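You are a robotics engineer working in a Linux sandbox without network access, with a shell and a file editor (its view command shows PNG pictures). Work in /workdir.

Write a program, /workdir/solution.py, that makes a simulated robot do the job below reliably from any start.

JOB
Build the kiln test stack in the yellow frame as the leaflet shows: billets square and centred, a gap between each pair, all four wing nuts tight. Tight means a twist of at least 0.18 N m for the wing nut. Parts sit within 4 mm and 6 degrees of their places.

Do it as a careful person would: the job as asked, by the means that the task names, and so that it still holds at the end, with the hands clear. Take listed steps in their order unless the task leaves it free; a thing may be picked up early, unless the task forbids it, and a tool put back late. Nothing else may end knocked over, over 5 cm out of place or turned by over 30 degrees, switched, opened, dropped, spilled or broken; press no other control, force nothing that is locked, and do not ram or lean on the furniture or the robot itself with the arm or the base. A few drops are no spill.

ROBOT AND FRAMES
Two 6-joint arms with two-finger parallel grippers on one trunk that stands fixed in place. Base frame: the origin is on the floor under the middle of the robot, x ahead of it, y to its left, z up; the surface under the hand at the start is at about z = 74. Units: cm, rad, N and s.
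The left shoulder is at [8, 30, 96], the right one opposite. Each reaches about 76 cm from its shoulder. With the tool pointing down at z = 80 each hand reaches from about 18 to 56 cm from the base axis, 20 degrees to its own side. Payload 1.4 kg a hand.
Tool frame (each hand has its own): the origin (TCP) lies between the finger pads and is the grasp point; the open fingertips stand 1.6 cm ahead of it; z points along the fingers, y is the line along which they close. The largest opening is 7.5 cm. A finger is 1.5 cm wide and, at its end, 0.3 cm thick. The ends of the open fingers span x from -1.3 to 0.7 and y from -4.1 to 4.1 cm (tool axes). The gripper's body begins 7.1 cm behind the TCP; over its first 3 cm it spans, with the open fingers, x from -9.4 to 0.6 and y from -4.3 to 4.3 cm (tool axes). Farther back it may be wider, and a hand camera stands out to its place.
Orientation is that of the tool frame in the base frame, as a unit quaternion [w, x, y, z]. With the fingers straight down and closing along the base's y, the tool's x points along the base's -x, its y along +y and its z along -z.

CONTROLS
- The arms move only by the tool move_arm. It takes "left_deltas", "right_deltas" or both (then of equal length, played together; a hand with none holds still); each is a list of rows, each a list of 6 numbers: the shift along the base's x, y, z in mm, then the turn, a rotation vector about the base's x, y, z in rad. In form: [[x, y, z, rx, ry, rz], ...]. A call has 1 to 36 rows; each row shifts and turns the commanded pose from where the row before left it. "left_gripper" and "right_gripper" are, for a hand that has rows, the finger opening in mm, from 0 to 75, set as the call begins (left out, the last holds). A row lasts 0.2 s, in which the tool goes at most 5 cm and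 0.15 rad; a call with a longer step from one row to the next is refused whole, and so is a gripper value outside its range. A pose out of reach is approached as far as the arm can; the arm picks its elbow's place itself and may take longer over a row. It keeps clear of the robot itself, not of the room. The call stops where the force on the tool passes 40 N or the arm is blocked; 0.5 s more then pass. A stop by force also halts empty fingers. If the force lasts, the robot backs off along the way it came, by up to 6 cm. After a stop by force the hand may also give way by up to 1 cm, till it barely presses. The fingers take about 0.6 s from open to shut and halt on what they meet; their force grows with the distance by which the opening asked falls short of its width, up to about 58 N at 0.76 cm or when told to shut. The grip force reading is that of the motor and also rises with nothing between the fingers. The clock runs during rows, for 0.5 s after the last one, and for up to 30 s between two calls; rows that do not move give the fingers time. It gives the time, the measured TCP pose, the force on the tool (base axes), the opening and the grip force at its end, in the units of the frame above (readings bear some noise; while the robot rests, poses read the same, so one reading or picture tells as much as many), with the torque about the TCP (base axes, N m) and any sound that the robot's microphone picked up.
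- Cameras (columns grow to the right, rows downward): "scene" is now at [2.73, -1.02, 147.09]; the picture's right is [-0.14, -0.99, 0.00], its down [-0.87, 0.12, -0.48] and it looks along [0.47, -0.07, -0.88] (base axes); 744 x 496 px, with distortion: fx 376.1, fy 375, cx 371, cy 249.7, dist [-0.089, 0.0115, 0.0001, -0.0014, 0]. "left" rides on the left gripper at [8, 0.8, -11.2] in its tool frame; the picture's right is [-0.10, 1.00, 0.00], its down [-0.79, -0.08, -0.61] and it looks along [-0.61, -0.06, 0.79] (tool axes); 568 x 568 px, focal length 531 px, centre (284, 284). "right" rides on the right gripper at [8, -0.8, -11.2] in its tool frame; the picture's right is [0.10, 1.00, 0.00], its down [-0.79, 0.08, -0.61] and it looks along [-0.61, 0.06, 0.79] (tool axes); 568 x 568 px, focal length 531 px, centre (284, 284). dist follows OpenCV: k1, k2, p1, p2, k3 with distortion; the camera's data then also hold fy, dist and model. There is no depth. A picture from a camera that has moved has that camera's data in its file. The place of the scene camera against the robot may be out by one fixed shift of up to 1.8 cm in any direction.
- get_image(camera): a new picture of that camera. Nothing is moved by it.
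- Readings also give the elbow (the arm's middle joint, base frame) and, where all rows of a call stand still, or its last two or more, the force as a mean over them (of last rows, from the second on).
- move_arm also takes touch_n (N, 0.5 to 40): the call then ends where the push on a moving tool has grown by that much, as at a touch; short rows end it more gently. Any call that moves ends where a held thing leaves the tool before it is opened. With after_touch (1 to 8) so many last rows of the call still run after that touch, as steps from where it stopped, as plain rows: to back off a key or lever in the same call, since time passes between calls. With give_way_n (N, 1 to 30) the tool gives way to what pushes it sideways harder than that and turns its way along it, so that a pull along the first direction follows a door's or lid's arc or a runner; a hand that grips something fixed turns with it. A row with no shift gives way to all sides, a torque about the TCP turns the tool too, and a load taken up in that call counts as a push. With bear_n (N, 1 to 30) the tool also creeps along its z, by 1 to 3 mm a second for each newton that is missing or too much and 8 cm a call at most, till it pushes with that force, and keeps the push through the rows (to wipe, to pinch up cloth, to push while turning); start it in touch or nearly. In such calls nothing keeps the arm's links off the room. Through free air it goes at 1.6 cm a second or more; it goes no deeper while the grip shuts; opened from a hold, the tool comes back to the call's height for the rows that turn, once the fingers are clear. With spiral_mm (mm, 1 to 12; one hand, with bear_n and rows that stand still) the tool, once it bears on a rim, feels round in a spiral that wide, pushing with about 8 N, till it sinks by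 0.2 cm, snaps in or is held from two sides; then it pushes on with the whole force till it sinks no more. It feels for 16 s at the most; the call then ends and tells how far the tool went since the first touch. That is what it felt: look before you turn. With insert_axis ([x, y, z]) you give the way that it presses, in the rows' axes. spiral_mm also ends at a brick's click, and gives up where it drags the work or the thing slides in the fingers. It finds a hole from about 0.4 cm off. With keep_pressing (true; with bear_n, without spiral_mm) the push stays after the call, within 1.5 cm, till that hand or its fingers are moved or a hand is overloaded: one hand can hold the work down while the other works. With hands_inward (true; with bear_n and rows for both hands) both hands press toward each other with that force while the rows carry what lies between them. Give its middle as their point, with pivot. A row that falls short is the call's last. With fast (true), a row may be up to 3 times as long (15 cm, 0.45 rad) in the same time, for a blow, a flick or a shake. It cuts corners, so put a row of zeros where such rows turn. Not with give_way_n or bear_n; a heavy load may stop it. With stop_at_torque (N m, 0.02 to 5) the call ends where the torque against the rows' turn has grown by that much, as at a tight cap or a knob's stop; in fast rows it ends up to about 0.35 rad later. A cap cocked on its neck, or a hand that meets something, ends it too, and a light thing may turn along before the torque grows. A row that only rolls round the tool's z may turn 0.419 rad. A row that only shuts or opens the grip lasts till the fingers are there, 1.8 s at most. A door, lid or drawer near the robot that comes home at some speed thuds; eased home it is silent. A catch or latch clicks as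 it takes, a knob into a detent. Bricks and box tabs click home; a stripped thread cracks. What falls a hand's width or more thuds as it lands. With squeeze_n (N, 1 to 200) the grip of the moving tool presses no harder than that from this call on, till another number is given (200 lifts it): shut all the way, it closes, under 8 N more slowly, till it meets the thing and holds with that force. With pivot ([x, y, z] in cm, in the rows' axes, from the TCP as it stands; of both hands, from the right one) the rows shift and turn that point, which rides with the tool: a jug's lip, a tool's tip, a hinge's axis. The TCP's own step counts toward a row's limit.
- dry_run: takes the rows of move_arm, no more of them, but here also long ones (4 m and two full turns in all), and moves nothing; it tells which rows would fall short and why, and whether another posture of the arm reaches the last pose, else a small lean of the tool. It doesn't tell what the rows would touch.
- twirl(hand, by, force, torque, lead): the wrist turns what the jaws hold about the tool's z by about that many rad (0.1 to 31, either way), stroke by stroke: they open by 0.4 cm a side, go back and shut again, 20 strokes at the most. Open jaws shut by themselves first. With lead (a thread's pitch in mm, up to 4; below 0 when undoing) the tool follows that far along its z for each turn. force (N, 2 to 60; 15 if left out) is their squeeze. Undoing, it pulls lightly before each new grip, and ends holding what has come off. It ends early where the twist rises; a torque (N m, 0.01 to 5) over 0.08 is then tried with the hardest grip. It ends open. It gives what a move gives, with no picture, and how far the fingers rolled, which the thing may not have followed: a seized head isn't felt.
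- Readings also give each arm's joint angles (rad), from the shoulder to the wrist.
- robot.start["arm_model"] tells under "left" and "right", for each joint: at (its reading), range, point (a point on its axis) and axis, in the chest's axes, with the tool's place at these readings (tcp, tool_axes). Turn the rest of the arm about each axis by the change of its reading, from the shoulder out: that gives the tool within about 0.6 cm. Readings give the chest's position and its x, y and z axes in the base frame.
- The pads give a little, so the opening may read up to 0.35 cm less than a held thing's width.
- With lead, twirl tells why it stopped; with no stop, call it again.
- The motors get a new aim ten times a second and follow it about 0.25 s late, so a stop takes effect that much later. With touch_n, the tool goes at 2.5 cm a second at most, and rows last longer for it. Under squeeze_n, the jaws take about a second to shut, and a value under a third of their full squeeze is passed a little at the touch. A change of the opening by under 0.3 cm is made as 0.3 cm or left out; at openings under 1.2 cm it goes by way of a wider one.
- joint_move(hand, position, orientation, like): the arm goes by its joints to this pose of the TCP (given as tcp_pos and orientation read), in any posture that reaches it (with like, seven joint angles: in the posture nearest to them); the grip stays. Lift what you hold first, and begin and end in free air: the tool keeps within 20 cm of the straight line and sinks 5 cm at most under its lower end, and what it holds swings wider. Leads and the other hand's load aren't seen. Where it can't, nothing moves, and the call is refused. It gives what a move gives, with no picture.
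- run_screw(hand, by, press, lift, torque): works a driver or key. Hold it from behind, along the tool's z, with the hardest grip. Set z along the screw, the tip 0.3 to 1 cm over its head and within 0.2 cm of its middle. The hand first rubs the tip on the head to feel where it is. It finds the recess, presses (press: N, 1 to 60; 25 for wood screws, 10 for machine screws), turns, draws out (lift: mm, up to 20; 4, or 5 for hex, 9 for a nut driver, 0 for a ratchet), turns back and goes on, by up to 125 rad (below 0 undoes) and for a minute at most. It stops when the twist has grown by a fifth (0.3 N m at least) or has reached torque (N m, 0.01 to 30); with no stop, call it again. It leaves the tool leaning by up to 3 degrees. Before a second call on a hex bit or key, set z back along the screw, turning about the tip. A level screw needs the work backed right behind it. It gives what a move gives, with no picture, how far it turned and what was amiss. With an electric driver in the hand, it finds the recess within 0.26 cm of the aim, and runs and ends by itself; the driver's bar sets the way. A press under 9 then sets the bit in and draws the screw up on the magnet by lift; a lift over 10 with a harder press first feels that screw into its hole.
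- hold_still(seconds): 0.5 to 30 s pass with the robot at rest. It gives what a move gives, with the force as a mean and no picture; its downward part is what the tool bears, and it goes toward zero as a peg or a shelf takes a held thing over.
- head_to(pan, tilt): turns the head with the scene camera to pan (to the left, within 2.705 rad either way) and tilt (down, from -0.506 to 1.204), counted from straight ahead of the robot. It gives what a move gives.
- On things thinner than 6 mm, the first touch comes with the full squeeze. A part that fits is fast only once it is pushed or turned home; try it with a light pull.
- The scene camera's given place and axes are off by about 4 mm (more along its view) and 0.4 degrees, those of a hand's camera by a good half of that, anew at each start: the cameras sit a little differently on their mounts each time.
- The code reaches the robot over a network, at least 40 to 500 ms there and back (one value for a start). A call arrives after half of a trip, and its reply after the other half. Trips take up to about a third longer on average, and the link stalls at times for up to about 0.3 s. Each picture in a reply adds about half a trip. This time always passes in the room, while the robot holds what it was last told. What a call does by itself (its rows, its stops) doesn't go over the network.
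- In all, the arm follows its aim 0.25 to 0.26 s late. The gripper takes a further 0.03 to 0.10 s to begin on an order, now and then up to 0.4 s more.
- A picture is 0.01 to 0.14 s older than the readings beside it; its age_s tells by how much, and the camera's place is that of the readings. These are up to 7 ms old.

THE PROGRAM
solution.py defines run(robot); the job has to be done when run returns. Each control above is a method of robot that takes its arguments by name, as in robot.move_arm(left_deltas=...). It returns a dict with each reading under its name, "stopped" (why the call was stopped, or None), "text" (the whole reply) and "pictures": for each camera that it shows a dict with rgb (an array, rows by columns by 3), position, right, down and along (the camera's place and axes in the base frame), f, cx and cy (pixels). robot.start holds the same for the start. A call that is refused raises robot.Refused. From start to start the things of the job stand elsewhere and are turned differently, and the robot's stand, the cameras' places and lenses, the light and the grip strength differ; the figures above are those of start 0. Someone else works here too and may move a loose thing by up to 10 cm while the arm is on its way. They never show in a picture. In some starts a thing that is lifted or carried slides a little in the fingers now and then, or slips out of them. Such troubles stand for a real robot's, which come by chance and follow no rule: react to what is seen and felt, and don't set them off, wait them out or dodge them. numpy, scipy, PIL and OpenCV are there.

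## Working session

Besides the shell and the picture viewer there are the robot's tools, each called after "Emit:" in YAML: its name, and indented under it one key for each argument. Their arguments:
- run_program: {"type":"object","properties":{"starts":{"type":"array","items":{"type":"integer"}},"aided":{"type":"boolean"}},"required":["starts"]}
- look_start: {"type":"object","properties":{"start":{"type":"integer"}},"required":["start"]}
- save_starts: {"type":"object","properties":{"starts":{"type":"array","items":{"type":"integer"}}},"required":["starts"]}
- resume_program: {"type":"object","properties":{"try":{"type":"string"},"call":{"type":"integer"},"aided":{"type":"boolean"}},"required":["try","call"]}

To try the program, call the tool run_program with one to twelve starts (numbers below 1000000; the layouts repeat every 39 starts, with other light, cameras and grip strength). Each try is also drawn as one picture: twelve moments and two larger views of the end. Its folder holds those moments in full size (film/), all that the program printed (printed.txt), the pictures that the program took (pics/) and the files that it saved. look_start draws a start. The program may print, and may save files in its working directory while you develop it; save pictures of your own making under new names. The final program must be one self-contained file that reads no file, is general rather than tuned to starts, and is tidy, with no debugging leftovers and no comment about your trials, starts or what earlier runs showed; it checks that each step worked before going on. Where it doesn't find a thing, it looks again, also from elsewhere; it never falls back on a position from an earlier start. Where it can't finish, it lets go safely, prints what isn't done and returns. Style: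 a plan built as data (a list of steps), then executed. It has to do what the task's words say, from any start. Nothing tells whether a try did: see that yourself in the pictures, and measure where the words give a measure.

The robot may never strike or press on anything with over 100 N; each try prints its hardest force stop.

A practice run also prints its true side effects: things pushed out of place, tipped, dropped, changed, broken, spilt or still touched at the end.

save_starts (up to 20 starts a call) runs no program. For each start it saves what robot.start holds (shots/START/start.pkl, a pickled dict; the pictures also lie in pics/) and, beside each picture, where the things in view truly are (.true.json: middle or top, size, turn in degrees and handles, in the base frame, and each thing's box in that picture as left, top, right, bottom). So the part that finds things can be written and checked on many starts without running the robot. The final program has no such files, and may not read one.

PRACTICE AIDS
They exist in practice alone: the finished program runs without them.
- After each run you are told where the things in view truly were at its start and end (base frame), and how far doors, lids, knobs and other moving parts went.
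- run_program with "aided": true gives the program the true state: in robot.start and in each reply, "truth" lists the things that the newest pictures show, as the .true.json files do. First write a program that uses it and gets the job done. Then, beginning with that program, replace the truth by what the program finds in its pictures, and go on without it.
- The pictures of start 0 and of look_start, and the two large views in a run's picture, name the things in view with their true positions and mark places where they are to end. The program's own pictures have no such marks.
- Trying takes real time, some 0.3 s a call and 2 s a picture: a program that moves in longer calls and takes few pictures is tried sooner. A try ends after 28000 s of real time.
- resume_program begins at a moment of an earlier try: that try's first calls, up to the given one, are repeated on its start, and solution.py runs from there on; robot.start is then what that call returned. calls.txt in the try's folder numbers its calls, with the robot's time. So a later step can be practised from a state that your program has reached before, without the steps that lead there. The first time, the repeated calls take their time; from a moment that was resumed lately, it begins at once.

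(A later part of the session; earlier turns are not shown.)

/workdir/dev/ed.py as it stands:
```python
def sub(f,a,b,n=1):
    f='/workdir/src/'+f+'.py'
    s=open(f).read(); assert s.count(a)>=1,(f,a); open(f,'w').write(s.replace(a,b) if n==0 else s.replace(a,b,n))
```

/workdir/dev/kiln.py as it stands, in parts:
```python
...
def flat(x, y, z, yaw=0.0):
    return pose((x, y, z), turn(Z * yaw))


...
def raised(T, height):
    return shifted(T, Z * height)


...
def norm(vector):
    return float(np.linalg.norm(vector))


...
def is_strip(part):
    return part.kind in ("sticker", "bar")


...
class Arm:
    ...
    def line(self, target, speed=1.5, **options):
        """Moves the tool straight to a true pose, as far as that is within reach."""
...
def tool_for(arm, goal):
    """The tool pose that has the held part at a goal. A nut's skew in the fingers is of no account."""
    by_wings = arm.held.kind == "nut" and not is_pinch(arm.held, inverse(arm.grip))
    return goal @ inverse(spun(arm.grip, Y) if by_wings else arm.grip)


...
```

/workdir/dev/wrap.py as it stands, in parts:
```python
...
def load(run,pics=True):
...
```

```bash
cd /workdir/runs; sed -n '/^191 /,/^222 /p' 043_start242/notes.txt | cut -c1-170; cd ../dev; python3 - <<'E'
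from wrap import load
s,L=load('043_start242')
for c in L[208:219]:
    r=c[3]
    if c[1]=='move_arm': print(c[0],r['right_tcp_pos'],r['right_orientation'],r['right_force'],r['right_width'],len(c[2]['right_deltas']))
E
grep -h " down \[" ../runs/043*/notes.txt | grep -v "set down" | awk '{if ($5+0>0.6) print}'
```

```text
191 down [0.01 0.07 0.17 | 0.5 -0.1 -0.0] [0.10 0.00 3.00]
194 fit left (frame) 0.89 144 2.74 [-0.02 0.04 -0.07 | -0.0 -0.0 -0.0]
194 fit left (sticker) 0.96 143 0.01 [0.00 -0.00 -0.00 | 0.0 0.0 -0.0]
194 found sticker True [42.05 -14.27 84.46] -0.18 <47>
194 placed sticker [0.06 0.08 0.06] 0.07
194 CHECKPOINT 9 call 194 t 370.30
194 STEP 10 thread on a sticker
194 move sticker right 3.75 [68.65 -55.67] [5.99 -0.00 1.05] 0.66 3.90
198 fit right (sticker) 1.00 240 0.33 [-0.01 0.01 -0.03 | 0.0 0.1 -0.0]
198 found sticker True [68.45 -55.70 74.80] 159.70 <48>
199 settle 0 0.23
200 settle 0 0.16
201 closed 2.09 [-1.00 0.00 0.30]
203 held sticker (0.94 153) [0.01 0.01 -0.01 | -0.1 -0.0 -0.1] <49>
205 held sticker (0.91 149) [0.14 0.02 -0.03 | -0.2 -0.1 0.1] <50>
208 settle 3 0.05
209 held sticker (0.90 147) [0.04 0.00 -0.01 | -0.2 -0.0 -0.0] <51>
209 settle 0 0.06
210 dipped [-0.02 0.09 -1.17 | 0.1 1.8 -0.0] [0.30 -1.10 -0.10]
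211 held sticker (0.83 135) [-0.02 -0.02 0.01 | 0.1 -0.0 -0.1] <52>
211 heights [-1.41 -0.91] [-0.03 0.07 -1.16 | 0.2 1.8 -0.1]
212 down [0.26 0.02 5.04 | -0.2 -2.2 -0.1] [-2.10 0.30 2.00]
214 fit right (frame) 0.98 81 3.99 [-0.01 0.07 0.01 | 0.0 -0.0 0.1]
214 held sticker (0.85 108) [-0.03 -0.01 -0.17 | -0.1 2.5 -0.1] <53>
215 down [0.05 0.02 4.50 | -0.4 -0.5 -0.1] [-1.00 0.00 -0.20]
217 fit right (frame) 0.95 96 5.32 [-0.02 0.08 0.00 | 0.0 0.0 0.1]
217 held sticker (0.89 106) [-0.05 -0.01 -0.17 | -0.0 2.1 -0.1] <54>
218 down [0.17 0.17 0.04 | 0.0 -0.2 0.4] [-0.30 0.50 1.00]
221 fit right (frame) 0.89 120 0.43 [0.01 0.02 -0.01 | 0.0 -0.0 -0.0]
221 fit right (sticker) 0.97 135 0.00 [-0.00 -0.00 -0.00 | -0.0 -0.0 -0.0]
221 found sticker True [42.20 -28.29 84.41] -179.85 <55>
221 placed sticker [0.24 0.07 0.01] 0.26
221 CHECKPOINT 10 call 221 t 416.10
221 STEP 11 lay a blue billet
221 move blue right 0.64 [35.14 -55.62] [-2.61 0.00 1.18] 0.54 6.90
223 fit right (blue) 1.00 244 0.14 [-0.00 0.00 -0.01 | 0.0 0.0 -0.0]
223 found blue True [35.14 -55.60 74.90] -3.66 <56>
224 settle 0 0.10
225 settle 0 0.08
226 closed 5.15 [0.00 0.30 2.00]
228 held blue (0.94 265) [0.01 0.03 0.04 | -0.2 -0.1 0.0] <57>
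230 held blue (0.90 253) [0.02 0.00 -0.01 | 0.1 -0.0 0.1] <58>
232 fit right (frame) 0.92 94 0.50 [0.01 -0.01 -0.03 | -0.0 0.0 -0.0]
232 held blue (0.92 257) [0.01 0.00 -0.01 | -0.0 -0.0 -0.0] <59>
234 settle 2 0.08
235 down [-0.02 0.10 0.07 | 0.2 0.1 0.2] [0.70 0.50 -2.30]
238 fit right (frame) 0.94 140 1.25 [-0.03 0.02 -0.02 | 0.0 0.0 -0.0]
238 fit right (blue) 1.00 212 0.00 [0.00 -0.00 0.00 | -0.0 0.0 -0.0]
238 found blue True [45.61 -21.16 86.10] 90.07 <60>
238 placed blue [-0.07 0.21 -0.00] 0.19
238 CHECKPOINT 11 call 238 t 443.80
238 STEP 12 lay a blue billet
238 move blue left 3.28 [39.45 7.24] [-2.69 0.00 1.13] 0.66 6.90
242 fit left (blue) 1.00 252 0.03 [-0.00 0.00 0.01 | -0.0 0.0 -0.0]
242 found blue True [39.65 7.27 74.90] -0.34 <61>
243 settle 0 0.26
244 settle 0 0.15
245 closed 5.15 [1.60 -0.10 1.10]
247 held blue (0.89 253) [-0.09 -0.00 0.03 | 0.1 -0.1 0.0] <62>
249 held blue (0.83 237) [0.02 -0.01 -0.01 | 0.1 -0.0 0.1] <63>
251 held blue (0.86 246) [-0.03 0.00 0.02 | -0.0 -0.1 -0.1] <64>
253 settle 2 0.08
254 down [0.02 -0.16 0.17 | -0.3 -0.3 -0.2] [0.90 -1.20 -1.40]
257 fit left (frame) 0.97 94 2.39 [0.07 -0.03 -0.02 | 0.0 -0.0 0.0]
257 fit left (blue) 0.97 192 0.06 [-0.00 -0.00 0.01 | 0.0 0.0 -0.0]
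257 found blue True [38.35 -21.44 86.10] -90.21 <65>
257 placed blue [0.08 -0.10 -0.00] 0.09
257 CHECKPOINT 12 call 257 t 483.40
257 STEP 13 true up the blue billets
260 scene (0.94 303)
260 overseen blue (0.96 221) [0.03 -0.17 0.00 | -0.0 -0.0 -0.1] <66>
260 overseen blue (0.93 219) [0.05 0.03 0.00 | 0.0 -0.0 -0.1] <67>
260 placed blue [-0.03 0.03 0.00] 0.14
260 placed blue [0.12 -0.07 -0.00] 0.18
260 CHECKPOINT 13 call 260 t 494.00
260 STEP 14 thread on a bar
260 drag right 16.05 [64.05 -28.97 75.80] 0.60 [0.95 -11.86 -11.40 -17.16]
262 fit right (bar) 0.97 227 1.71 [0.00 0.00 0.06 | 0.0 -0.0 0.0]
262 found bar True [63.10 -20.83 74.90] 96.43 <68>
264 settle 1 0.10
265 poked [0.08 0.04 -0.30 | 0.1 -0.1 -0.2] [-1.60 -0.70 1.30]
267 dragged [0.89 0.45 -0.32 | 0.2 -1.8 0.4] [1.60 -0.20 0.30] [0.95 -11.86 -11.40 -17.16]
268 expected [56.46 -38.89] 62.12
270 scene (0.91 294)
270 candidate bar 0.82 0.94 84 [0.43 -0.90 0.00 57.22 0.90 0.43 0.00 -38.14 -0.00 0.00 1.00 74.90 0.00 0.00 0.00 1.00]
270 candidate bar 0.75 0.31 40 [0.00 -1.00 0.00 20.42 1.00 0.00 -0.00 -10.71 0.00 0.00 1.00 74.90 0.00 0.00 0.00 1.00]
270 candidate bar 0.75 0.31 39 [0.00 -1.00 0.00 20.28 1.00 0.00 -0.00 -36.87 0.00 0.00 1.00 74.90 0.00 0.00 0.00 1.00]
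270 candidate bar 0.57 0.46 62 [0.01 -1.00 0.00 20.55 1.00 0.01 0.00 12.79 -0.00 0.00 1.00 74.90 0.00 0.00 0.00 1.00]
270 candidate bar 0.57 0.43 51 [0.05 -1.00 0.00 19.81 1.00 0.05 -0.00 -48.58 0.00 0.00 1.00 74.90 0.00 0.00 0.00 1.00]
270 candidate bar 0.45 0.40 40 [-1.00 -0.07 -0.00 30.96 0.07 -1.00 0.00 44.05 -0.00 0.00 1.00 74.90 0.00 0.00 0.00 1.00]
270 candidate bar 0.43 0.56 61 [-0.07 -1.00 0.00 19.99 1.00 -0.07 -0.00 -63.89 0.00 -0.00 1.00 74.90 0.00 0.00 0.00 1.00]
270 survey ((bar [56.90 -14.10] 96) (bar [57.20 -38.10] 65) (nut [32.70 -67.00] 0) (nut [36.20 23.60] 0) (nut [50.50 13.50] 0) (nut [53.60 -65.30] 0)) <69>
270 move bar right 1.13 [57.22 -38.14] [-0.49 0.00 0.95] 0.66 3.90
272 fit right (frame) 0.88 196 0.89 [0.02 -0.00 -0.02 | -0.0 0.0 -0.0]
272 fit right (bar) 0.80 213 1.89 [0.00 -0.00 0.06 | 0.0 -0.0 0.0]
272 found bar True [57.34 -38.06 74.90] 64.74 <70>
273 settle 0 0.30
274 settle 0 0.15
275 closed 2.16 [-2.50 -0.10 1.80]
277 fit right (frame) 0.86 229 6.61 [-0.02 -0.03 -0.09 | -0.1 0.0 -0.0]
277 held bar (0.91 180) [0.02 0.01 0.04 | -0.1 -0.2 0.3] <71>
279 held bar (0.94 185) [-0.12 -0.01 0.01 | -0.2 -0.0 -0.0] <72>
283 settle 4 0.05
284 held bar (0.95 187) [-0.01 -0.00 0.00 | -0.2 0.0 0.0] <73>
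284 settle 0 0.06
285 dipped [-0.12 -0.02 -0.72 | -1.5 1.0 -0.1] [0.00 -0.30 -1.00]
286 held bar (0.94 185) [-0.01 -0.00 0.00 | -0.2 0.0 0.0] <74>
286 heights [-0.57 -0.86] [-0.12 -0.03 -0.71 | -1.7 1.0 -0.1]
287 down [0.07 0.11 1.23 | -0.2 -1.2 -0.0] [-6.80 -1.10 7.00]
290 fit right (bar) 0.92 176 0.00 [-0.00 -0.00 0.00 | 0.0 -0.0 -0.0]
290 found bar True [42.27 -14.33 87.87] -0.02 <75>
290 placed bar [0.29 0.02 -0.03] 0.10
290 CHECKPOINT 14 call 290 t 559.90
290 STEP 15 thread on a bar
290 drag left 15.99 [56.14 -5.96 75.80] 0.60 [1.58 14.51 -1.78 28.64]
294 fit left (bar) 0.95 343 0.24 [0.00 -0.00 0.02 | 0.0 0.0 0.0]
294 found bar True [56.94 -14.24 74.90] 95.38 <76>
296 settle 1 0.06
297 poked [-0.02 0.01 -0.25 | -0.1 -0.0 0.3] [-2.30 0.90 2.20]
299 dragged [0.30 -0.91 -0.25 | -1.4 -1.3 -0.7] [2.50 -1.40 0.40] [1.58 14.51 -1.78 28.64]
300 expected [55.36 14.43] 96.75
302 scene (0.93 282)
302 candidate bar 0.96 0.99 114 [-0.09 -1.00 -0.00 55.50 1.00 -0.09 -0.00 13.27 0.00 -0.00 1.00 74.90 0.00 0.00 0.00 1.00]
302 candidate bar 0.75 0.30 39 [0.00 -1.00 0.00 20.42 1.00 0.00 -0.00 -11.77 0.00 0.00 1.00 74.90 0.00 0.00 0.00 1.00]
302 candidate bar 0.74 0.32 40 [0.00 -1.00 0.00 20.30 1.00 0.00 -0.00 -36.93 0.00 0.00 1.00 74.90 0.00 0.00 0.00 1.00]
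302 candidate bar 0.59 0.39 46 [-0.01 -1.00 0.00 19.71 1.00 -0.01 -0.00 -49.22 0.00 0.00 1.00 74.90 0.00 0.00 0.00 1.00]
302 candidate bar 0.57 0.44 60 [0.00 -1.00 0.00 20.56 1.00 0.00 0.00 12.60 -0.00 0.00 1.00 74.90 0.00 0.00 0.00 1.00]
302 candidate bar 0.49 0.42 42 [-1.00 -0.07 -0.00 30.98 0.07 -1.00 0.00 44.04 -0.00 0.00 1.00 74.90 0.00 0.00 0.00 1.00]
302 candidate bar 0.43 0.61 66 [-0.07 -1.00 0.00 20.00 1.00 -0.07 -0.00 -63.90 0.00 -0.00 1.00 74.90 0.00 0.00 0.00 1.00]
302 survey ((bar [55.50 13.30] 95) (nut [32.70 -66.90] 0) (nut [50.70 13.50] 0) (nut [36.20 23.60] 0) (nut [53.60 -65.30] 0)) <77>
302 relay left 1.63 [55.50 13.27] [2.44 -0.00 1.01] 0.30 [53.06 8.09] -132.46
305 fit left (frame bar) 0.70 58 0.14 [0.01 -0.01 0.01 | -0.0 0.0 0.0]
305 fit left (bar) 1.00 215 0.04 [-0.00 0.00 0.01 | -0.0 0.0 -0.0]
305 found bar True [55.62 13.22 74.90] 95.15 <78>
308 settle 2 0.15
309 settle 0 0.14
310 closed 2.16 [-2.20 -0.70 0.80]
312 held bar (0.92 154) [-0.02 0.01 0.01 | 0.1 -0.1 0.2] <79>
314 held bar (0.91 158) [-0.00 0.01 0.01 | -0.1 0.1 -0.2] <80>
316 held bar (0.91 158) [-0.03 0.00 0.02 | -0.0 0.1 0.0] <81>
317 settle 1 0.14
318 down [0.16 -0.23 0.36 | -0.5 -0.6 -0.3] [1.00 0.20 -1.90]
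320 move bar right 4.08 [53.06 8.09] [0.49 -0.00 0.95] 0.66 3.90
324 fit right (bar) 1.00 223 1.87 [0.00 0.01 0.06 | 0.0 -0.0 -0.0]
324 found bar True [53.05 7.85 74.90] -133.48 <82>
325 settle 0 0.12
328 settle 2 0.09
329 closed 2.16 [0.00 -0.50 1.00]
331 held bar (0.92 186) [-0.02 0.02 0.01 | -0.2 -0.2 -0.1] <83>
333 held bar (0.90 184) [-0.03 -0.01 0.02 | -0.2 0.2 0.0] <84>
335 settle 2 0.07
336 held bar (0.92 188) [0.00 0.00 0.00 | -0.1 -0.0 0.0] <85>
336 settle 0 0.07
337 dipped [-0.05 -0.01 -0.84 | -0.4 1.4 0.0] [-0.50 -0.30 -0.90]
338 held bar (0.93 190) [-0.00 0.00 0.00 | 0.1 -0.0 -0.0] <86>
338 heights [-1.04 -0.63] [-0.05 -0.00 -0.84 | -0.3 1.4 0.0]
339 down [-0.07 0.05 0.22 | 0.2 -0.1 -0.3] [0.10 -0.50 -1.80]
342 fit right (bar) 0.97 174 0.00 [-0.00 -0.00 0.00 | 0.0 -0.0 -0.0]
342 found bar True [42.02 -28.31 87.87] 179.66 <87>
342 placed bar [0.06 0.05 -0.03] 0.22
342 CHECKPOINT 15 call 342 t 680.20
342 STEP 16 set on a wing nut
345 nut 0.55 (0.92 202) [50.59 13.87 74.00] 4.71 0.00 0.00 <88>
345 nut 0.38 none [50.65 13.47 75.00] <89>
345 fit left (nut) 0.91 119 0.01 [0.00 -0.00 0.00 | -0.0 0.0 0.0]
345 nut move left 3.36 [50.59 13.87 74.00] True 0.00 [46.04 3.31 74.00] 0.00
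347 fit left (nut) 0.92 125 0.00 [-0.00 0.00 0.00 | 0.0 0.0 0.0]
347 found nut True [50.63 13.82 74.00] 4.75 <90>
348 settle 0 0.21
349 settle 0 0.06
350 closed 3.89 [-0.40 0.20 1.80]
352 held nut (0.90 114) [0.01 0.00 -0.07 | 0.0 -0.0 0.2] <91>
354 held nut (0.88 112) [0.01 -0.00 -0.04 | 0.2 0.7 0.1] <92>
355 set down [-0.22 -0.21 -0.01 | -0.4 0.4 0.2] [0.60 -0.60 0.50]
358 fit left (frame bar bar) 0.54 50 0.04 [-0.00 0.01 -0.01 | 0.0 0.0 -0.0]
358 nut 0.54 (0.89 212) [45.87 3.07 74.00] 154.79 -0.00 -0.00 <93>
358 nut move right 0.72 [45.87 3.07 74.00] True 0.30 [50.19 -14.37 90.30] 0.00
363 fit right (nut) 0.86 122 0.07 [0.00 -0.00 0.01 | 0.0 -0.0 -0.0]
363 found nut True [45.81 3.12 74.00] 155.45 <94>
364 settle 0 0.21
367 settle 2 0.54
368 closed 3.89 [-1.50 -0.60 1.00]
370 held nut (0.90 118) [0.12 0.04 -0.06 | 0.0 0.0 0.2] <95>
372 fit right (frame bar bar) 0.91 144 2.34 [-0.06 -0.01 -0.02 | -0.0 0.1 0.0]
372 held nut (0.92 119) [0.03 0.00 -0.04 | -0.1 0.3 0.2] <96>
377 settle 5 0.05
378 fit right (frame bar bar) 0.96 158 2.40 [-0.02 -0.06 -0.00 | -0.0 0.0 -0.0]
378 held nut (0.92 119) [0.02 0.00 -0.02 | 0.0 -0.1 -0.5] <97>
379 settle 1 0.05
380 dipped [0.04 -0.01 -0.73 | -0.3 1.8 -0.4] [-2.00 -0.60 -0.30]
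382 fit right (frame bar bar) 0.98 167 2.26 [-0.02 -0.05 0.00 | -0.0 0.0 -0.0]
382 held nut (0.92 120) [-0.01 -0.01 0.01 | -0.1 0.0 0.1] <98>
384 fit right (frame bar bar) 0.90 150 1.58 [0.01 -0.04 0.01 | -0.0 -0.0 -0.0]
384 held nut (0.92 119) [0.01 0.00 -0.01 | 0.0 -0.1 -0.2] <99>
387 settle 3 0.06
388 fit right (frame bar bar) 0.95 159 3.07 [-0.03 -0.06 -0.01 | -0.0 0.0 -0.0]
388 held nut (0.90 116) [0.01 -0.00 -0.01 | 0.1 -0.1 0.0] <100>
388 settle 0 0.06
389 dipped [0.04 -0.06 -1.02 | -0.3 1.5 -1.2] [0.80 0.70 3.00]
391 fit right (frame bar bar) 0.99 157 0.67 [-0.02 -0.01 0.01 | -0.0 0.0 -0.0]
391 held nut (0.89 116) [0.01 -0.01 0.02 | -0.2 -0.8 0.6] <101>
393 CHECKPOINT 16 call 393 t 769.70
393 STEP 17 run down a wing nut
393 wrench right 4.80 0.45 -36.79 90.00 0.50
395 fit right (nut frame bar bar) 0.88 150 2.69 [-0.04 -0.04 -0.01 | -0.0 0.0 -0.0]
395 on rod True 0.46 [0.02 -0.04 0.66] 107.76 expected 0.70 108.80 <102>
398 settle 1 0.04
399 turned 54.86 [-0.02 -0.11 -0.00 | -0.4 0.1 -0.5] 3.89 [-4.30 -2.30 -0.20] M 0.07 h 0.70 778.70 
402 settle 2 0.13
403 turned 89.28 [0.05 -0.17 -0.06 | -0.0 0.2 -0.0] 1.58 [0.70 0.30 0.20] M 0.03 h 0.68 787.80 
405 fit right (nut frame bar bar) 0.90 155 1.02 [-0.01 -0.01 0.03 | -0.0 0.0 0.0]
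405 on rod True 0.37 [-0.02 -0.04 0.69] 144.57 expected 0.65 143.16 <103>
407 settle 1 0.10
408 turned 90.69 [-0.01 -0.17 -0.06 | -0.1 -0.1 0.5] 3.89 [-1.80 0.10 -0.10] M 0.04 h 0.65 797.10 
409 settle 0 0.20
410 turned 90.58 [0.03 -0.10 -0.05 | 0.1 0.1 0.2] 1.58 [-4.10 -1.20 -1.30] M 0.08 h 0.62 804.50 
412 fit right (nut frame bar bar) 0.89 152 1.00 [-0.02 -0.01 0.02 | 0.0 0.0 0.0]
412 on rod True 0.46 [-0.03 -0.05 0.62] 142.83 expected 0.59 143.37 <104>
415 settle 2 0.33
416 turned 89.69 [0.17 -0.20 0.38 | -0.5 -0.0 -0.2] 3.89 [-3.60 -2.40 0.20] M 0.05 h 0.59 814.60 
418 settle 1 0.12
419 turned 89.79 [0.04 -0.10 0.02 | -0.1 0.2 0.2] 1.58 [-1.90 -1.70 0.10] M 0.08 h 0.56 822.80 
421 fit right (nut frame bar bar) 0.93 161 0.99 [-0.02 -0.01 0.02 | -0.0 0.0 0.0]
421 on rod True 0.46 [-0.03 -0.05 0.55] 143.62 expected 0.52 143.36 <105>
423 settle 1 0.16
424 turned 89.57 [-0.06 -0.16 -0.08 | -0.1 0.5 0.8] 3.89 [-0.60 0.00 0.50] M 0.00 h 0.52 832.40 
426 settle 1 0.19
427 turned 91.21 [0.13 -0.17 0.08 | -0.1 0.4 -0.4] 1.58 [-2.80 -3.00 -1.60] M 0.06 h 0.49 840.60 
429 fit right (nut frame bar bar) 0.91 156 0.67 [-0.01 0.01 0.02 | 0.0 0.0 0.0]
429 on rod True 0.48 [-0.01 -0.03 0.53] 143.96 expected 0.46 142.76 <106>
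431 settle 1 0.11
432 turned 90.67 [-0.01 -0.07 0.03 | -0.2 0.4 0.1] 3.89 [-2.50 -0.60 -1.20] M 0.02 h 0.46 850.00 
433 settle 0 0.19
434 turned 90.28 [0.11 -0.16 0.09 | -0.0 -0.0 -0.0] 1.58 [-2.90 -2.00 -0.90] M 0.05 h 0.43 857.40 
436 fit right (nut frame bar bar) 0.88 150 2.02 [0.03 0.02 0.03 | 0.0 -0.0 0.1]
436 on rod True 0.49 [-0.00 -0.01 0.48] 143.43 expected 0.40 143.17 <107>
438 settle 1 0.08
439 turned 90.06 [0.02 -0.04 -0.06 | -0.0 0.1 -0.1] 3.89 [-2.80 -1.80 -0.40] M -0.00 h 0.40 866.70 
441 settle 1 0.07
442 turned 89.87 [-0.01 -0.02 0.04 | 0.3 0.2 0.3] 1.58 [-1.30 -0.70 -1.70] M 0.05 h 0.37 874.90 
444 fit right (nut frame bar bar) 0.84 141 1.26 [0.01 0.02 0.03 | 0.0 -0.0 0.0]
444 on rod True 0.48 [-0.01 -0.02 0.41] 143.33 expected 0.34 143.47 <108>
445 settle 0 0.18
446 turned 90.44 [0.07 -0.08 0.01 | -0.0 0.0 0.3] 3.89 [-2.90 -2.10 -0.80] M 0.07 h 0.34 883.50 
449 settle 2 0.13
450 turned 90.26 [0.05 -0.10 0.05 | 0.2 0.1 0.2] 1.58 [-2.60 -1.20 -0.20] M 0.04 h 0.31 892.50 
452 fit right (nut frame bar bar) 0.86 133 2.67 [0.01 0.04 0.04 | 0.0 -0.0 0.1]
452 on rod True 0.51 [0.00 -0.01 0.36] 143.32 expected 0.27 143.38 <109>
454 settle 1 0.14
455 turned 89.14 [0.02 -0.13 -0.11 | -0.0 -0.1 0.9] 3.89 [-1.40 0.00 -0.10] M 0.04 h 0.27 901.90 
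457 settle 1 0.17
458 turned 90.30 [-0.03 -0.03 -0.07 | 0.4 0.1 0.2] 1.58 [-1.10 -0.50 -0.90] M 0.06 h 0.24 910.20 
460 fit right (nut frame bar bar) 0.86 139 5.30 [0.02 0.06 0.04 | 0.0 -0.0 0.1]
460 on rod True 0.45 [0.00 -0.01 0.32] 144.02 expected 0.21 143.40 <110>
463 settle 2 0.15
464 turned 90.31 [-0.04 0.02 0.17 | 0.4 0.4 0.4] 3.89 [-2.40 -0.80 0.50] M 0.02 h 0.21 920.60 
467 settle 2 0.15
468 turned 89.81 [0.01 -0.01 0.06 | 0.5 0.1 0.3] 1.58 [-1.10 -1.20 -0.90] M 0.05 h 0.18 929.70 
< truncated lines 259-614 >
... 1926.50 
885 turned 15.77 [-0.02 -0.07 -0.06 | -0.2 0.0 0.3] 1.58 [-1.60 -0.80 0.00] M 0.05 h 0.04 1928.00 
886 turned 15.94 [-0.01 -0.09 -0.06 | -0.1 0.4 0.1] 1.58 [-1.90 -0.10 -0.60] M 0.04 h 0.03 1929.40 
887 turned 15.79 [-0.01 -0.06 -0.07 | -0.0 0.2 0.3] 1.58 [-2.20 -1.00 -0.20] M 0.09 h 0.03 1930.80 
888 turned 2.96 [-0.00 -0.09 -0.09 | -0.2 0.0 0.3] 1.58 [-1.80 -0.80 -0.10] M 0.15 h 0.02 1931.60 
890 fit right (nut frame bar bar) 0.94 135 6.12 [-0.01 0.10 0.01 | 0.0 -0.0 0.0]
890 on rod True 0.60 [0.05 0.03 0.04] 127.43 expected 0.02 126.14 <184>
892 settle 1 0.09
893 turned 0.95 [-0.03 0.02 0.08 | -0.1 0.1 0.2] 3.89 [2.40 -0.40 1.60] M 0.05 h 0.02 1938.50 
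894 turned 6.38 [-0.03 -0.01 0.06 | 0.0 -0.1 0.5] 3.89 [2.40 -0.20 1.70] M 0.06 h 0.02 1939.70 
895 turned 6.14 [-0.01 0.01 0.08 | 0.0 -0.1 0.7] 3.89 [0.60 0.10 0.10] M 0.08 h 0.02 1940.90 
896 turned 6.22 [-0.01 0.02 0.09 | 0.1 -0.1 0.7] 3.89 [0.80 -0.70 1.90] M 0.07 h 0.02 1942.10 
897 turned 6.05 [-0.02 0.01 0.08 | 0.1 -0.1 0.8] 3.89 [0.30 -0.70 1.40] M 0.11 h 0.02 1943.30 
898 turned 5.76 [-0.06 0.06 0.03 | 0.0 0.0 1.1] 3.89 [-0.90 -0.30 3.60] M 0.09 h 0.01 1944.50 
899 turned 5.85 [-0.06 0.07 0.03 | 0.1 0.2 1.0] 3.89 [-2.40 0.20 0.20] M 0.10 h 0.01 1945.80 
900 turned 5.81 [-0.06 0.07 0.03 | 0.1 0.2 1.1] 3.89 [-1.50 -1.00 0.20] M 0.10 h 0.01 1947.00 
901 turned 5.62 [-0.03 0.06 0.04 | 0.1 0.1 1.3] 3.89 [-1.80 -0.10 -0.10] M 0.15 h 0.01 1948.20 
902 turned 5.61 [-0.03 0.07 0.05 | 0.1 0.1 1.3] 3.89 [-1.50 -0.50 0.40] M 0.17 h 0.01 1949.40 
903 turned 5.55 [-0.02 0.04 0.04 | 0.2 0.1 1.3] 3.89 [-1.10 -0.60 0.20] M 0.26 h 0.00 1950.60 
904 turned 2.97 [-0.03 0.07 0.04 | 0.2 0.2 1.3] 3.89 [-1.50 -1.60 1.20] M 0.19 h 0.00 1951.50 
905 turned 2.61 [-0.04 0.07 0.05 | 0.2 0.0 1.7] 3.89 [-1.50 -1.10 0.70] M 0.19 h 0.00 1952.30 
906 turned 2.79 [-0.04 0.08 0.04 | 0.2 0.2 1.5] 3.89 [-1.40 -0.30 -0.90] M 0.20 h -0.00 1953.10 
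907 turned 2.61 [-0.03 0.07 0.05 | 0.3 0.1 1.7] 3.89 [-0.90 -0.40 -0.60] M 0.19 h -0.00 1954.10 
908 turned 2.62 [-0.03 0.07 0.04 | 0.3 0.2 1.7] 3.89 [-1.80 -0.20 -0.20] M 0.19 h -0.00 1954.90 
909 turned 2.75 [-0.03 0.10 0.04 | 0.3 0.3 1.5] 3.89 [-2.90 -1.10 -0.10] M 0.23 h -0.00 1955.70 
910 turned 2.84 [-0.05 0.09 0.04 | 0.1 0.1 1.5] 3.89 [-1.60 -0.80 -0.60] M 0.26 h -0.00 1956.50 
911 turned 2.64 [-0.03 0.09 0.04 | 0.2 0.2 1.7] 3.89 [-2.80 -0.60 0.00] M 0.30 h -0.01 1957.30 
912 turned 2.53 [-0.02 0.04 0.01 | 0.1 0.2 1.8] 3.89 [-3.60 -1.00 0.10] M 0.34 h -0.01 1958.30 
913 turned 2.25 [-0.02 0.09 0.03 | 0.1 0.2 2.0] 3.89 [-0.90 -0.50 0.90] M 0.28 h -0.01 1959.20 
914 turned 2.50 [-0.02 0.10 0.03 | 0.2 0.3 1.8] 3.89 [-3.50 -2.30 -0.60] M 0.28 h -0.01 1960.00 
916 settle 1 0.11
917 turned 0.15 [-0.06 0.03 -0.05 | -0.3 0.2 1.0] 1.58 [1.60 0.80 -1.00] M 0.13 h -0.01 1965.90 
918 turned 16.30 [-0.01 -0.07 -0.04 | 0.1 0.1 -0.3] 1.51 [1.40 0.60 0.00] M -0.01 h -0.01 1967.30 
919 turned 13.59 [-0.01 0.04 -0.03 | -0.6 0.2 2.5] 1.51 [1.20 -1.20 -0.30] M 0.42 h -0.01 1968.80 
920 turned 5.24 [-0.03 0.01 -0.01 | -0.9 0.1 2.8] 1.51 [2.30 -0.80 0.80] M 0.34 h -0.02 1970.00 
921 turned 5.04 [-0.04 -0.04 -0.04 | -1.2 0.1 3.0] 1.51 [-0.50 -1.50 -0.20] M 0.46 h -0.02 1971.20 
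922 turned 4.91 [-0.03 -0.05 -0.05 | -1.2 0.3 3.1] 1.51 [-1.00 -1.40 -1.00] M 0.44 h -0.02 1972.40 
923 turned 4.83 [-0.03 -0.11 -0.01 | -1.4 0.4 3.2] 1.51 [-0.20 -0.90 -0.40] M 0.45 h -0.02 1973.70 
924 turned 4.32 [-0.05 -0.07 -0.04 | -1.7 0.3 3.7] 1.51 [0.30 -0.60 1.10] M 0.55 h -0.03 1974.90 
927 CHECKPOINT 25 call 927 t 1978.50
927 STEP 26 tighten a wing nut
927 wrench right 0.00 0 -64.37 180.00 0.13
929 fit right (nut frame bar bar) 0.91 125 4.03 [0.00 0.06 0.04 | 0.1 0.0 0.0]
929 on rod True 0.53 [-0.03 0.04 0.20] 135.02 expected 0.04 133.92 <185>
931 settle 0 0.09
932 turned 1.25 [0.08 -0.01 0.06 | 0.2 -0.5 -0.1] 1.58 [2.00 1.10 0.90] M 0.06 h 0.04 1990.00 
933 turned 15.92 [0.00 -0.01 0.04 | 0.1 -0.3 0.1] 1.58 [-0.90 -0.10 -0.20] M 0.06 h 0.04 1991.50 
934 settle 0 0.18
935 turned 0.98 [-0.06 0.04 -0.03 | -0.4 0.1 0.2] 1.58 [-1.70 -1.50 -0.10] M -0.02 h 0.04 1999.20 
936 turned 15.67 [-0.06 0.07 -0.05 | -0.6 0.1 0.4] 1.58 [-0.90 -1.30 0.30] M 0.05 h 0.04 2000.60 
937 turned 15.64 [-0.03 0.04 -0.06 | -0.3 0.3 0.4] 1.58 [-3.00 -0.40 -0.20] M 0.06 h 0.03 2002.10 
938 turned 15.74 [-0.01 0.05 -0.03 | -0.4 0.4 0.3] 1.58 [1.80 -0.90 0.10] M -0.00 h 0.02 2003.60 
939 turned 15.73 [-0.02 0.04 -0.09 | -0.3 0.5 0.3] 1.58 [-1.00 -0.70 -0.30] M 0.02 h 0.02 2005.00 
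940 turned 15.96 [0.00 0.03 -0.07 | -0.4 0.4 0.1] 1.58 [0.00 0.30 -0.40] M 0.06 h 0.01 2006.50 
941 turned 15.80 [-0.01 0.06 -0.05 | -0.0 0.6 0.2] 1.58 [-0.50 0.70 0.10] M 0.01 h 0.01 2007.90 
942 turned 15.90 [0.03 -0.01 -0.04 | -0.1 0.3 0.1] 1.58 [-1.20 0.50 -0.10] M 0.04 h 0.00 2009.60 
943 turned 15.69 [0.05 0.00 -0.03 | 0.1 0.3 0.4] 1.58 [-0.60 0.60 1.20] M 0.04 h -0.00 2011.00 
944 turned 16.06 [0.04 0.02 -0.03 | 0.1 0.1 -0.0] 1.58 [1.20 0.20 1.80] M 0.05 h -0.01 2012.50 
945 turned 15.74 [0.01 -0.00 -0.03 | 0.1 0.2 0.3] 1.58 [0.50 1.00 -0.40] M 0.00 h -0.01 2013.90 
946 turned 15.83 [0.04 0.01 -0.02 | 0.1 0.3 0.2] 1.58 [-0.20 0.30 0.20] M 0.07 h -0.02 2015.30 
947 turned 7.09 [0.00 0.03 -0.04 | 0.0 0.2 0.4] 1.58 [-0.40 0.80 1.30] M 0.04 h -0.02 2016.50 
948 settle 0 0.08
949 turned 0.89 [0.01 -0.03 0.05 | -0.2 -0.1 0.3] 1.58 [-3.10 -1.70 0.00] M 0.03 h -0.03 2024.10 
950 turned 15.38 [-0.02 -0.01 0.04 | -0.4 -0.1 0.7] 1.58 [0.30 0.00 0.30] M 0.02 h -0.03 2025.50 
951 turned 15.82 [-0.04 -0.01 0.04 | -0.2 0.1 0.2] 1.58 [-0.90 0.30 1.80] M 0.09 h -0.03 2027.00 
952 turned 15.71 [-0.06 -0.01 0.01 | -0.2 0.4 0.3] 1.58 [-1.20 -0.90 0.20] M 0.05 h -0.04 2028.40 
953 turned 15.90 [-0.06 -0.03 0.01 | -0.5 0.6 0.1] 1.58 [-1.30 -0.60 0.40] M 0.02 h -0.04 2029.80 
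954 turned 15.68 [-0.08 0.02 0.03 | -0.1 0.8 0.4] 1.58 [-1.30 0.20 -0.10] M 0.08 h -0.05 2031.40 
955 turned 15.53 [-0.05 0.00 0.05 | 0.0 0.4 0.5] 1.58 [0.20 0.50 1.40] M 0.06 h -0.05 2032.80 
956 turned 15.71 [-0.03 0.01 0.04 | 0.2 0.3 0.3] 1.58 [1.30 0.60 0.10] M 0.05 h -0.06 2034.20 
957 turned 15.84 [-0.03 0.04 0.05 | 0.3 0.3 0.2] 1.58 [1.10 1.00 0.30] M 0.02 h -0.07 2035.60 
958 turned 15.90 [-0.02 0.03 0.04 | 0.2 0.4 0.1] 1.58 [1.00 0.30 1.20] M 0.02 h -0.07 2037.00 
959 turned 15.63 [-0.03 0.04 0.05 | 0.6 -0.0 0.4] 1.58 [0.80 1.20 0.60] M 0.04 h -0.08 2038.40 
960 turned 15.52 [0.00 0.04 0.05 | 0.6 -0.0 0.5] 1.58 [0.90 0.90 -0.50] M 0.03 h -0.08 2039.90 
961 turned 6.12 [-0.00 0.08 0.04 | 0.6 -0.1 0.5] 1.58 [2.20 2.00 -0.20] M 0.03 h -0.09 2041.10 
962 settle 0 0.15
963 turned 0.65 [0.01 -0.04 -0.07 | -0.1 -0.0 0.5] 1.58 [-0.60 -2.30 0.90] M 0.05 h -0.09 2048.50 
964 turned 15.45 [-0.02 -0.08 -0.07 | -0.4 0.2 0.6] 1.58 [-0.20 -1.30 0.60] M 0.02 h -0.09 2049.90 
965 turned 15.70 [-0.02 -0.04 -0.08 | -0.2 0.2 0.3] 1.55 [-0.60 0.00 0.40] M 0.05 h -0.10 2051.30 
966 turned 15.17 [-0.01 -0.01 -0.05 | -0.1 0.4 0.9] 1.51 [-0.40 1.00 -0.80] M 0.09 h -0.10 2052.80 
967 turned 15.07 [-0.05 -0.05 -0.05 | -0.4 0.7 1.0] 1.51 [-3.60 -1.50 0.20] M 0.18 h -0.11 2054.20 
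968 turned 6.72 [-0.05 -0.05 -0.06 | -0.3 0.5 1.3] 1.51 [-2.30 0.50 -0.50] M 0.18 h -0.11 2055.40 
969 turned 6.51 [-0.07 -0.02 -0.07 | -0.5 0.6 1.5] 1.51 [-1.40 -1.70 -0.70] M 0.17 h -0.11 2056.60 
970 turned 6.29 [0.00 0.04 -0.08 | -0.1 0.4 1.7] 1.51 [0.20 0.20 1.50] M 0.18 h -0.12 2057.80 
971 turned 6.19 [0.01 0.00 -0.03 | -0.1 0.3 1.8] 1.51 [0.30 1.10 -0.10] M 0.23 h -0.12 2059.00 
972 turned 6.30 [0.00 0.01 -0.06 | -0.0 0.3 1.7] 1.51 [1.10 2.30 2.60] M 0.27 h -0.12 2060.20 
973 turned 5.85 [0.01 0.01 -0.04 | -0.1 0.3 2.2] 1.51 [-0.40 1.60 1.00] M 0.27 h -0.12 2061.50 
974 turned 5.83 [-0.04 -0.04 -0.04 | -0.2 0.2 2.2] 1.51 [-0.20 -0.10 0.10] M 0.34 h -0.12 2062.90 
975 turned 5.13 [-0.04 0.04 -0.03 | -0.0 0.3 2.9] 1.51 [0.20 1.30 -0.50] M 0.32 h -0.13 2064.10 
976 turned 5.20 [-0.00 0.03 -0.02 | -0.0 0.2 2.8] 1.51 [-0.30 1.90 0.00] M 0.34 h -0.13 2065.30 
977 turned 5.05 [-0.03 -0.01 -0.04 | -0.0 0.3 3.0] 1.51 [-0.20 1.50 0.30] M 0.44 h -0.13 2066.50 
978 turned 4.58 [0.00 0.02 -0.03 | -0.0 0.1 3.4] 1.51 [1.40 1.60 0.80] M 0.39 h -0.13 2067.70 
979 turned 4.84 [0.00 0.04 -0.01 | -0.1 0.1 3.2] 1.51 [2.70 2.30 1.20] M 0.45 h -0.13 2069.00 
980 turned 4.44 [-0.01 0.05 -0.03 | 0.1 0.0 3.6] 1.51 [2.30 0.50 0.10] M 0.48 h -0.13 2070.20 
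981 turned 4.51 [-0.01 0.04 -0.05 | -0.3 -0.3 3.5] 1.51 [2.10 2.80 0.30] M 0.49 h -0.14 2071.60 
984 CHECKPOINT 26 call 984 t 2075.30
984 STEP 27 tighten a wing nut
984 wrench right 4.80 0.45 -36.79 90.00 0.50
986 fit right (nut frame bar bar) 0.93 124 6.36 [-0.00 0.08 0.04 | 0.1 -0.0 0.0]
986 on rod True 0.34 [-0.01 0.04 0.13] 11.22 expected 0.04 11.48 <186>
988 settle 0 0.14
989 turned 0.83 [0.02 0.07 0.02 | 0.2 -0.2 0.3] 1.58 [2.70 0.50 2.10] M 0.06 h 0.04 2083.20 
990 turned 15.57 [0.02 0.08 -0.10 | 0.2 -0.0 0.5] 1.58 [-1.50 -2.70 0.00] M 0.11 h 0.04 2084.70 
991 turned 15.78 [0.02 0.06 -0.06 | 0.1 0.2 0.3] 1.58 [-1.60 -1.40 0.50] M 0.08 h 0.03 2086.10 
992 turned 15.72 [-0.01 0.06 -0.09 | 0.0 0.2 0.2] 1.58 [-1.60 -1.60 -0.40] M 0.04 h 0.03 2087.50 
994 fit right (nut frame bar bar) 0.81 99 8.92 [-0.03 0.08 -0.06 | 0.1 0.1 0.1]
994 on rod True 0.45 [0.03 0.04 -0.06] 144.62 expected 0.02 143.41 <187>
996 settle 1 0.10
997 turned 0.53 [-0.09 -0.00 0.07 | -0.3 0.4 0.6] 3.89 [0.80 0.70 0.10] M 0.03 h 0.02 2094.30 
998 turned 5.84 [-0.09 -0.04 0.07 | -0.1 0.3 1.0] 3.89 [0.90 0.80 1.60] M 0.12 h 0.02 2095.50 
999 turned 6.39 [-0.11 -0.02 0.05 | -0.1 0.5 0.5] 3.89 [0.00 -0.10 0.10] M 0.05 h 0.02 2096.80 
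1000 turned 6.50 [-0.10 0.02 0.06 | -0.1 0.4 0.4] 3.89 [1.00 -1.10 1.20] M 0.05 h 0.02 2098.00 
1001 turned 6.48 [-0.10 -0.01 0.03 | 0.1 0.3 0.4] 3.89 [0.00 -0.20 1.00] M 0.07 h 0.02 2099.30 
1002 turned 6.15 [-0.14 0.04 0.04 | 0.1 0.2 0.7] 3.89 [0.90 0.00 1.30] M 0.09 h 0.01 2100.70 
1003 turned 6.03 [-0.15 0.03 0.01 | 0.1 0.4 0.8] 3.89 [-0.60 -1.00 1.10] M 0.09 h 0.01 2101.80 
1004 turned 6.35 [-0.14 0.06 -0.01 | -0.0 0.4 0.5] 3.89 [-2.40 -2.00 0.10] M 0.10 h 0.01 2103.10 
1005 turned 6.27 [-0.14 0.08 -0.01 | -0.0 0.3 0.6] 3.89 [-3.70 -2.20 -0.10] M 0.14 h 0.01 2104.30 
1006 turned 5.92 [-0.13 0.05 0.02 | 0.1 0.5 1.0] 3.89 [-1.60 -0.70 0.30] M 0.06 h 0.01 2105.50 
1007 turned 6.46 [-0.14 0.07 0.02 | 0.1 0.5 0.4] 3.89 [-3.00 -1.40 0.30] M 0.11 h 0.00 2106.70 
1008 turned 5.78 [-0.14 0.09 0.00 | 0.3 0.4 1.1] 3.89 [-1.20 -0.80 -0.10] M 0.06 h 0.00 2107.90 
1009 turned 6.05 [-0.12 0.13 0.00 | 0.2 0.3 0.8] 3.89 [-1.70 -1.50 0.10] M 0.08 h -0.00 2109.10 
1010 turned 6.13 [-0.13 0.13 0.00 | 0.2 0.2 0.7] 3.89 [-2.10 -1.20 -0.70] M 0.06 h -0.00 2110.30 
1011 turned 6.44 [-0.11 0.14 0.04 | 0.3 0.3 0.4] 3.89 [-1.70 -1.90 -0.40] M 0.09 h -0.00 2111.70 
1012 turned 3.47 [-0.11 0.12 0.01 | 0.3 0.2 0.7] 3.89 [-2.50 -1.60 -0.60] M 0.05 h -0.01 2112.50 
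1014 settle 1 0.10
1015 turned 0.37 [-0.08 0.00 0.02 | -0.1 0.3 0.8] 1.58 [3.50 1.00 0.70] M 0.07 h -0.01 2118.50 
1016 turned 15.26 [-0.08 -0.03 0.01 | 0.1 0.5 0.8] 1.58 [1.50 0.00 1.30] M 0.11 h -0.01 2119.90 
1017 turned 15.19 [-0.13 0.04 -0.04 | -0.1 0.3 0.9] 1.58 [-1.00 -0.80 -0.50] M 0.09 h -0.01 2121.60 
1018 turned 15.15 [-0.09 -0.02 -0.05 | -0.2 0.5 0.9] 1.58 [-2.10 -1.70 -0.20] M 0.11 h -0.02 2123.10 
1019 turned 15.26 [-0.11 0.09 -0.06 | -0.1 0.9 0.8] 1.58 [-1.70 -1.90 -1.30] M 0.10 h -0.02 2124.60 
1020 turned 15.40 [-0.05 0.07 -0.05 | -0.0 0.5 0.6] 1.55 [-2.00 -0.50 -0.70] M 0.03 h -0.03 2126.00 
1021 turned 13.51 [0.04 0.00 -0.05 | -0.2 0.5 0.8] 1.48 [-1.20 -1.10 -1.10] M 0.07 h -0.03 2128.00 
1023 fit right (nut frame bar bar) 0.92 90 7.70 [-0.01 0.10 -0.03 | 0.1 0.0 0.0]
1023 on rod True 0.41 [0.02 0.03 -0.07] 166.56 expected -0.04 143.98 <188>
1024 settle 0 0.16
1025 turned 0.55 [-0.02 0.13 0.02 | 0.1 -0.1 0.6] 3.89 [2.80 1.00 0.30] M 0.03 h -0.04 2134.50 
1026 turned 5.32 [0.05 0.05 0.03 | -0.0 -0.0 1.6] 3.89 [-0.40 0.00 1.20] M 0.13 h -0.04 2135.70 
1027 turned 5.64 [0.00 0.11 0.05 | 0.0 -0.1 1.2] 3.89 [2.20 0.00 1.20] M 0.13 h -0.04 2136.90 
1028 turned 5.49 [-0.00 0.12 0.03 | 0.2 -0.1 1.4] 3.89 [-0.80 -0.50 1.90] M 0.22 h -0.04 2138.20 
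1029 turned 5.59 [0.01 0.11 0.04 | 0.1 -0.1 1.3] 3.89 [2.20 0.00 1.30] M 0.16 h -0.05 2139.40 
1030 turned 5.37 [0.01 0.11 0.04 | 0.0 -0.0 1.5] 3.89 [1.50 0.10 0.60] M 0.18 h -0.05 2140.60 
1031 turned 4.91 [0.02 0.10 0.04 | -0.0 -0.1 2.0] 3.89 [0.60 -0.70 0.40] M 0.25 h -0.05 2141.80 
1032 turned 2.72 [0.02 0.08 0.07 | 0.1 -0.1 1.6] 3.89 [2.10 1.60 1.50] M 0.23 h -0.05 2142.60 
1033 turned 2.39 [0.02 0.08 0.06 | 0.2 -0.2 1.9] 3.89 [0.40 -0.30 0.20] M 0.24 h -0.05 2143.40 
1034 turned 2.23 [0.02 0.10 0.04 | -0.0 0.0 2.1] 3.89 [0.30 -0.10 0.60] M 0.25 h -0.05 2144.20 
1035 turned 2.16 [0.02 0.08 0.05 | -0.0 0.1 2.1] 3.89 [2.10 0.30 1.40] M 0.27 h -0.05 2145.10 
1036 turned 1.95 [0.02 0.08 0.03 | -0.1 0.2 2.4] 3.89 [1.20 -0.50 1.40] M 0.25 h -0.05 2145.90 
1037 turned 2.00 [0.01 0.09 0.00 | 0.0 -0.2 2.3] 3.89 [-1.60 -1.50 0.00] M 0.38 h -0.05 2146.80 
1038 turned 2.21 [0.02 0.09 0.03 | -0.0 -0.1 2.1] 3.89 [-0.20 -0.90 0.40] M 0.31 h -0.06 2147.60 
1039 turned 1.84 [0.03 0.06 0.03 | 0.0 -0.1 2.5] 3.89 [1.30 0.30 1.30] M 0.30 h -0.06 2148.40 
1040 turned 1.70 [0.02 0.06 0.02 | -0.0 -0.0 2.6] 3.89 [0.70 0.40 -0.30] M 0.27 h -0.06 2149.30 
1041 turned 1.66 [0.03 0.05 0.02 | -0.0 -0.0 2.6] 3.89 [1.20 0.90 0.20] M 0.31 h -0.06 2150.10 
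1042 turned 1.71 [0.01 0.07 0.03 | -0.0 0.0 2.6] 3.89 [1.00 -0.50 0.60] M 0.34 h -0.06 2150.90 
1043 turned 1.58 [0.01 0.05 0.02 | 0.0 0.0 2.7] 3.89 [0.50 -1.10 -0.10] M 0.39 h -0.06 2151.70 
1044 turned 1.71 [0.03 0.10 0.04 | -0.0 -0.2 2.6] 3.89 [0.70 -0.40 1.10] M 0.35 h -0.06 2152.50 
1045 turned 0.68 [0.01 0.09 0.00 | -0.2 -0.1 3.6] 3.89 [-1.50 -1.70 -0.60] M 0.53 h -0.06 2153.50 
1046 turned 0.34 [0.01 0.09 0.01 | -0.3 -0.1 4.0] 3.89 [-2.20 -1.50 0.40] M 0.65 h -0.06 2154.30 
1049 CHECKPOINT 27 call 1049 t 2157.80
1049 STEP 28 clear the hands
1050 CHECKPOINT 28 call 1050 t 2165.30
210 [36.89, -26.91, 90.96] [0.304, 0.009, 0.953, -0.004] [0.3, -1.1, -0.1] 2.09 11
212 [37.12, -26.93, 90.02] [0.337, 0.009, 0.941, -0.007] [-2.1, 0.3, 2.0] 2.09 9
213 [37.13, -26.93, 90.04] [0.337, 0.009, 0.941, -0.007] [-2.6, -0.7, 2.5] 2.09 1
215 [36.92, -27.02, 89.54] [0.344, 0.009, 0.939, -0.008] [-1.0, 0.0, -0.2] 2.09 8
216 [36.93, -27.02, 89.56] [0.344, 0.009, 0.939, -0.008] [0.0, -0.1, 0.3] 2.09 1
218 [37.04, -27.08, 85.09] [0.358, 0.008, 0.934, -0.003] [-0.3, 0.5, 1.0] 2.09 8
219 [37.18, -27.03, 85.11] [0.361, 0.009, 0.933, -0.002] [-0.7, -0.1, 1.6] 3.1 1
90 down [-0.10 0.03 0.70 | 0.5 -0.3 0.2] [1.30 -0.40 0.00]
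424 down [0.16 0.05 1.22 | -0.2 -1.2 -0.0] [-5.10 -0.90 7.00]
456 down [0.18 0.07 1.36 | -0.1 -0.9 -0.2] [-7.10 -0.10 11.70]
197 down [0.09 0.00 0.61 | 0.3 -0.5 -0.1] [-0.10 -0.60 0.10]
381 down [0.18 0.16 1.46 | -0.2 -0.9 0.1] [-2.20 0.10 7.10]
212 down [0.26 0.02 5.04 | -0.2 -2.2 -0.1] [-2.10 0.30 2.00]
215 down [0.05 0.02 4.50 | -0.4 -0.5 -0.1] [-1.00 0.00 -0.20]
287 down [0.07 0.11 1.23 | -0.2 -1.2 -0.0] [-6.80 -1.10 7.00]
```

```bash
cd /workdir; cp -r src src_bak6; cd dev; cat > e1.py <<'E'
from ed import sub
sub('h_parts','''    for _ in range(3):
        arm.line(raised(tool_for(arm, goal), 0.1), 1.5)
''','''    for _ in range(6):
        arm.line(raised(tool_for(arm, goal), 0.1), 1.5, touch_n=22)
''')
sub('h_parts','''    return norm(offset[:2]) < (0.4 if is_strip(part) else 0.27) and abs''','''    return norm(offset[:2]) < LEEWAY[part.kind] and abs''')
sub('h_parts','''HALF_TURN = flat(0, 0, 0, np.pi)
''','''HALF_TURN = flat(0, 0, 0, np.pi)
# How far a part may seem to be off its place. The higher a billet lies, the less sure that measure is.
LEEWAY = {"red": 0.27, "green": 0.23, "blue": 0.2, "sticker": 0.4, "bar": 0.4}
''')
sub('e_arm','''            if miss < within or attempt == tries:''','''            if miss < within or attempt == tries or norm(self.force) > 18:''')
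sub('f_room','''table), 3 * body_gap)''','''table), np.maximum(body_gap, 4 * body_gap - 1.2))''')
sub('f_room','(17, 45.5, 89.6)','(17.05, 45.5, 89.6)')
sub('g_scene','0.8 * self.setbacks, count','0.8 * min(self.setbacks, 5), count')
sub('z_plan','ATTEMPTS = 7','ATTEMPTS = 10')
E
python3 e1.py; grep -n "setbacks" ../src/*.py | cut -c1-190; grep -n -E "search_frame|nut 0\.[0-9]+ \(" ../runs/043_start211/notes.txt | awk '$0~/ 8[5-9]\./' | cut -c1-140 | head -20
```

```text
../src/g_scene.py:17:        self.setbacks = 0       # failed attempts at the present step
../src/g_scene.py:49:        """Chance costs that grow with the setbacks, so that a step is tried in other ways."""
../src/g_scene.py:50:        return self.random.uniform(0, 0.8 * min(self.setbacks, 5), count)
../src/g_scene.py:129:        for view in views if self.setbacks else ():
../src/g_scene.py:153:            if score > 1.3 * 0.75 ** self.setbacks and apart and near and len(nuts) < self.missing("nut"):
../src/h_parts.py:136:        check(lowest_of(arm.tool(), FINGER_ENDS) < level + 0.6 + 0.15 * room.setbacks, "the fingers met something")
../src/z_plan.py:34:        arm, q = options[(room.setbacks - 1 + choice) % len(options)]
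../src/z_plan.py:73:    if nut_lost and (room.setbacks > 1 or any(room.frame.distance(place) < 10 for place in room.last_seen)):
../src/z_plan.py:144:    """Does one step of the plan, with new attempts after setbacks. Tells whether it is done."""
../src/z_plan.py:145:    for room.setbacks in range(ATTEMPTS):
../src/z_plan.py:147:            if room.setbacks:
715:462 nut 0.58 (0.89 199) [39.49 30.00 74.86] 18.75 85.41 2.73 <120>
839:617 nut 0.44 (0.67 91) [47.83 -18.17 89.68] -14.09 86.81 -22.60 <150>
863:643 nut 0.41 (0.72 105) [47.42 -17.61 89.66] -12.25 88.00 20.79 <159>
880:660 nut 0.66 (0.97 227) [32.24 -58.64 74.86] 65.86 89.57 -1.71 <170>
961:757 nut 0.62 (0.91 210) [30.92 -59.46 74.86] -32.31 89.05 19.60 <189>
```

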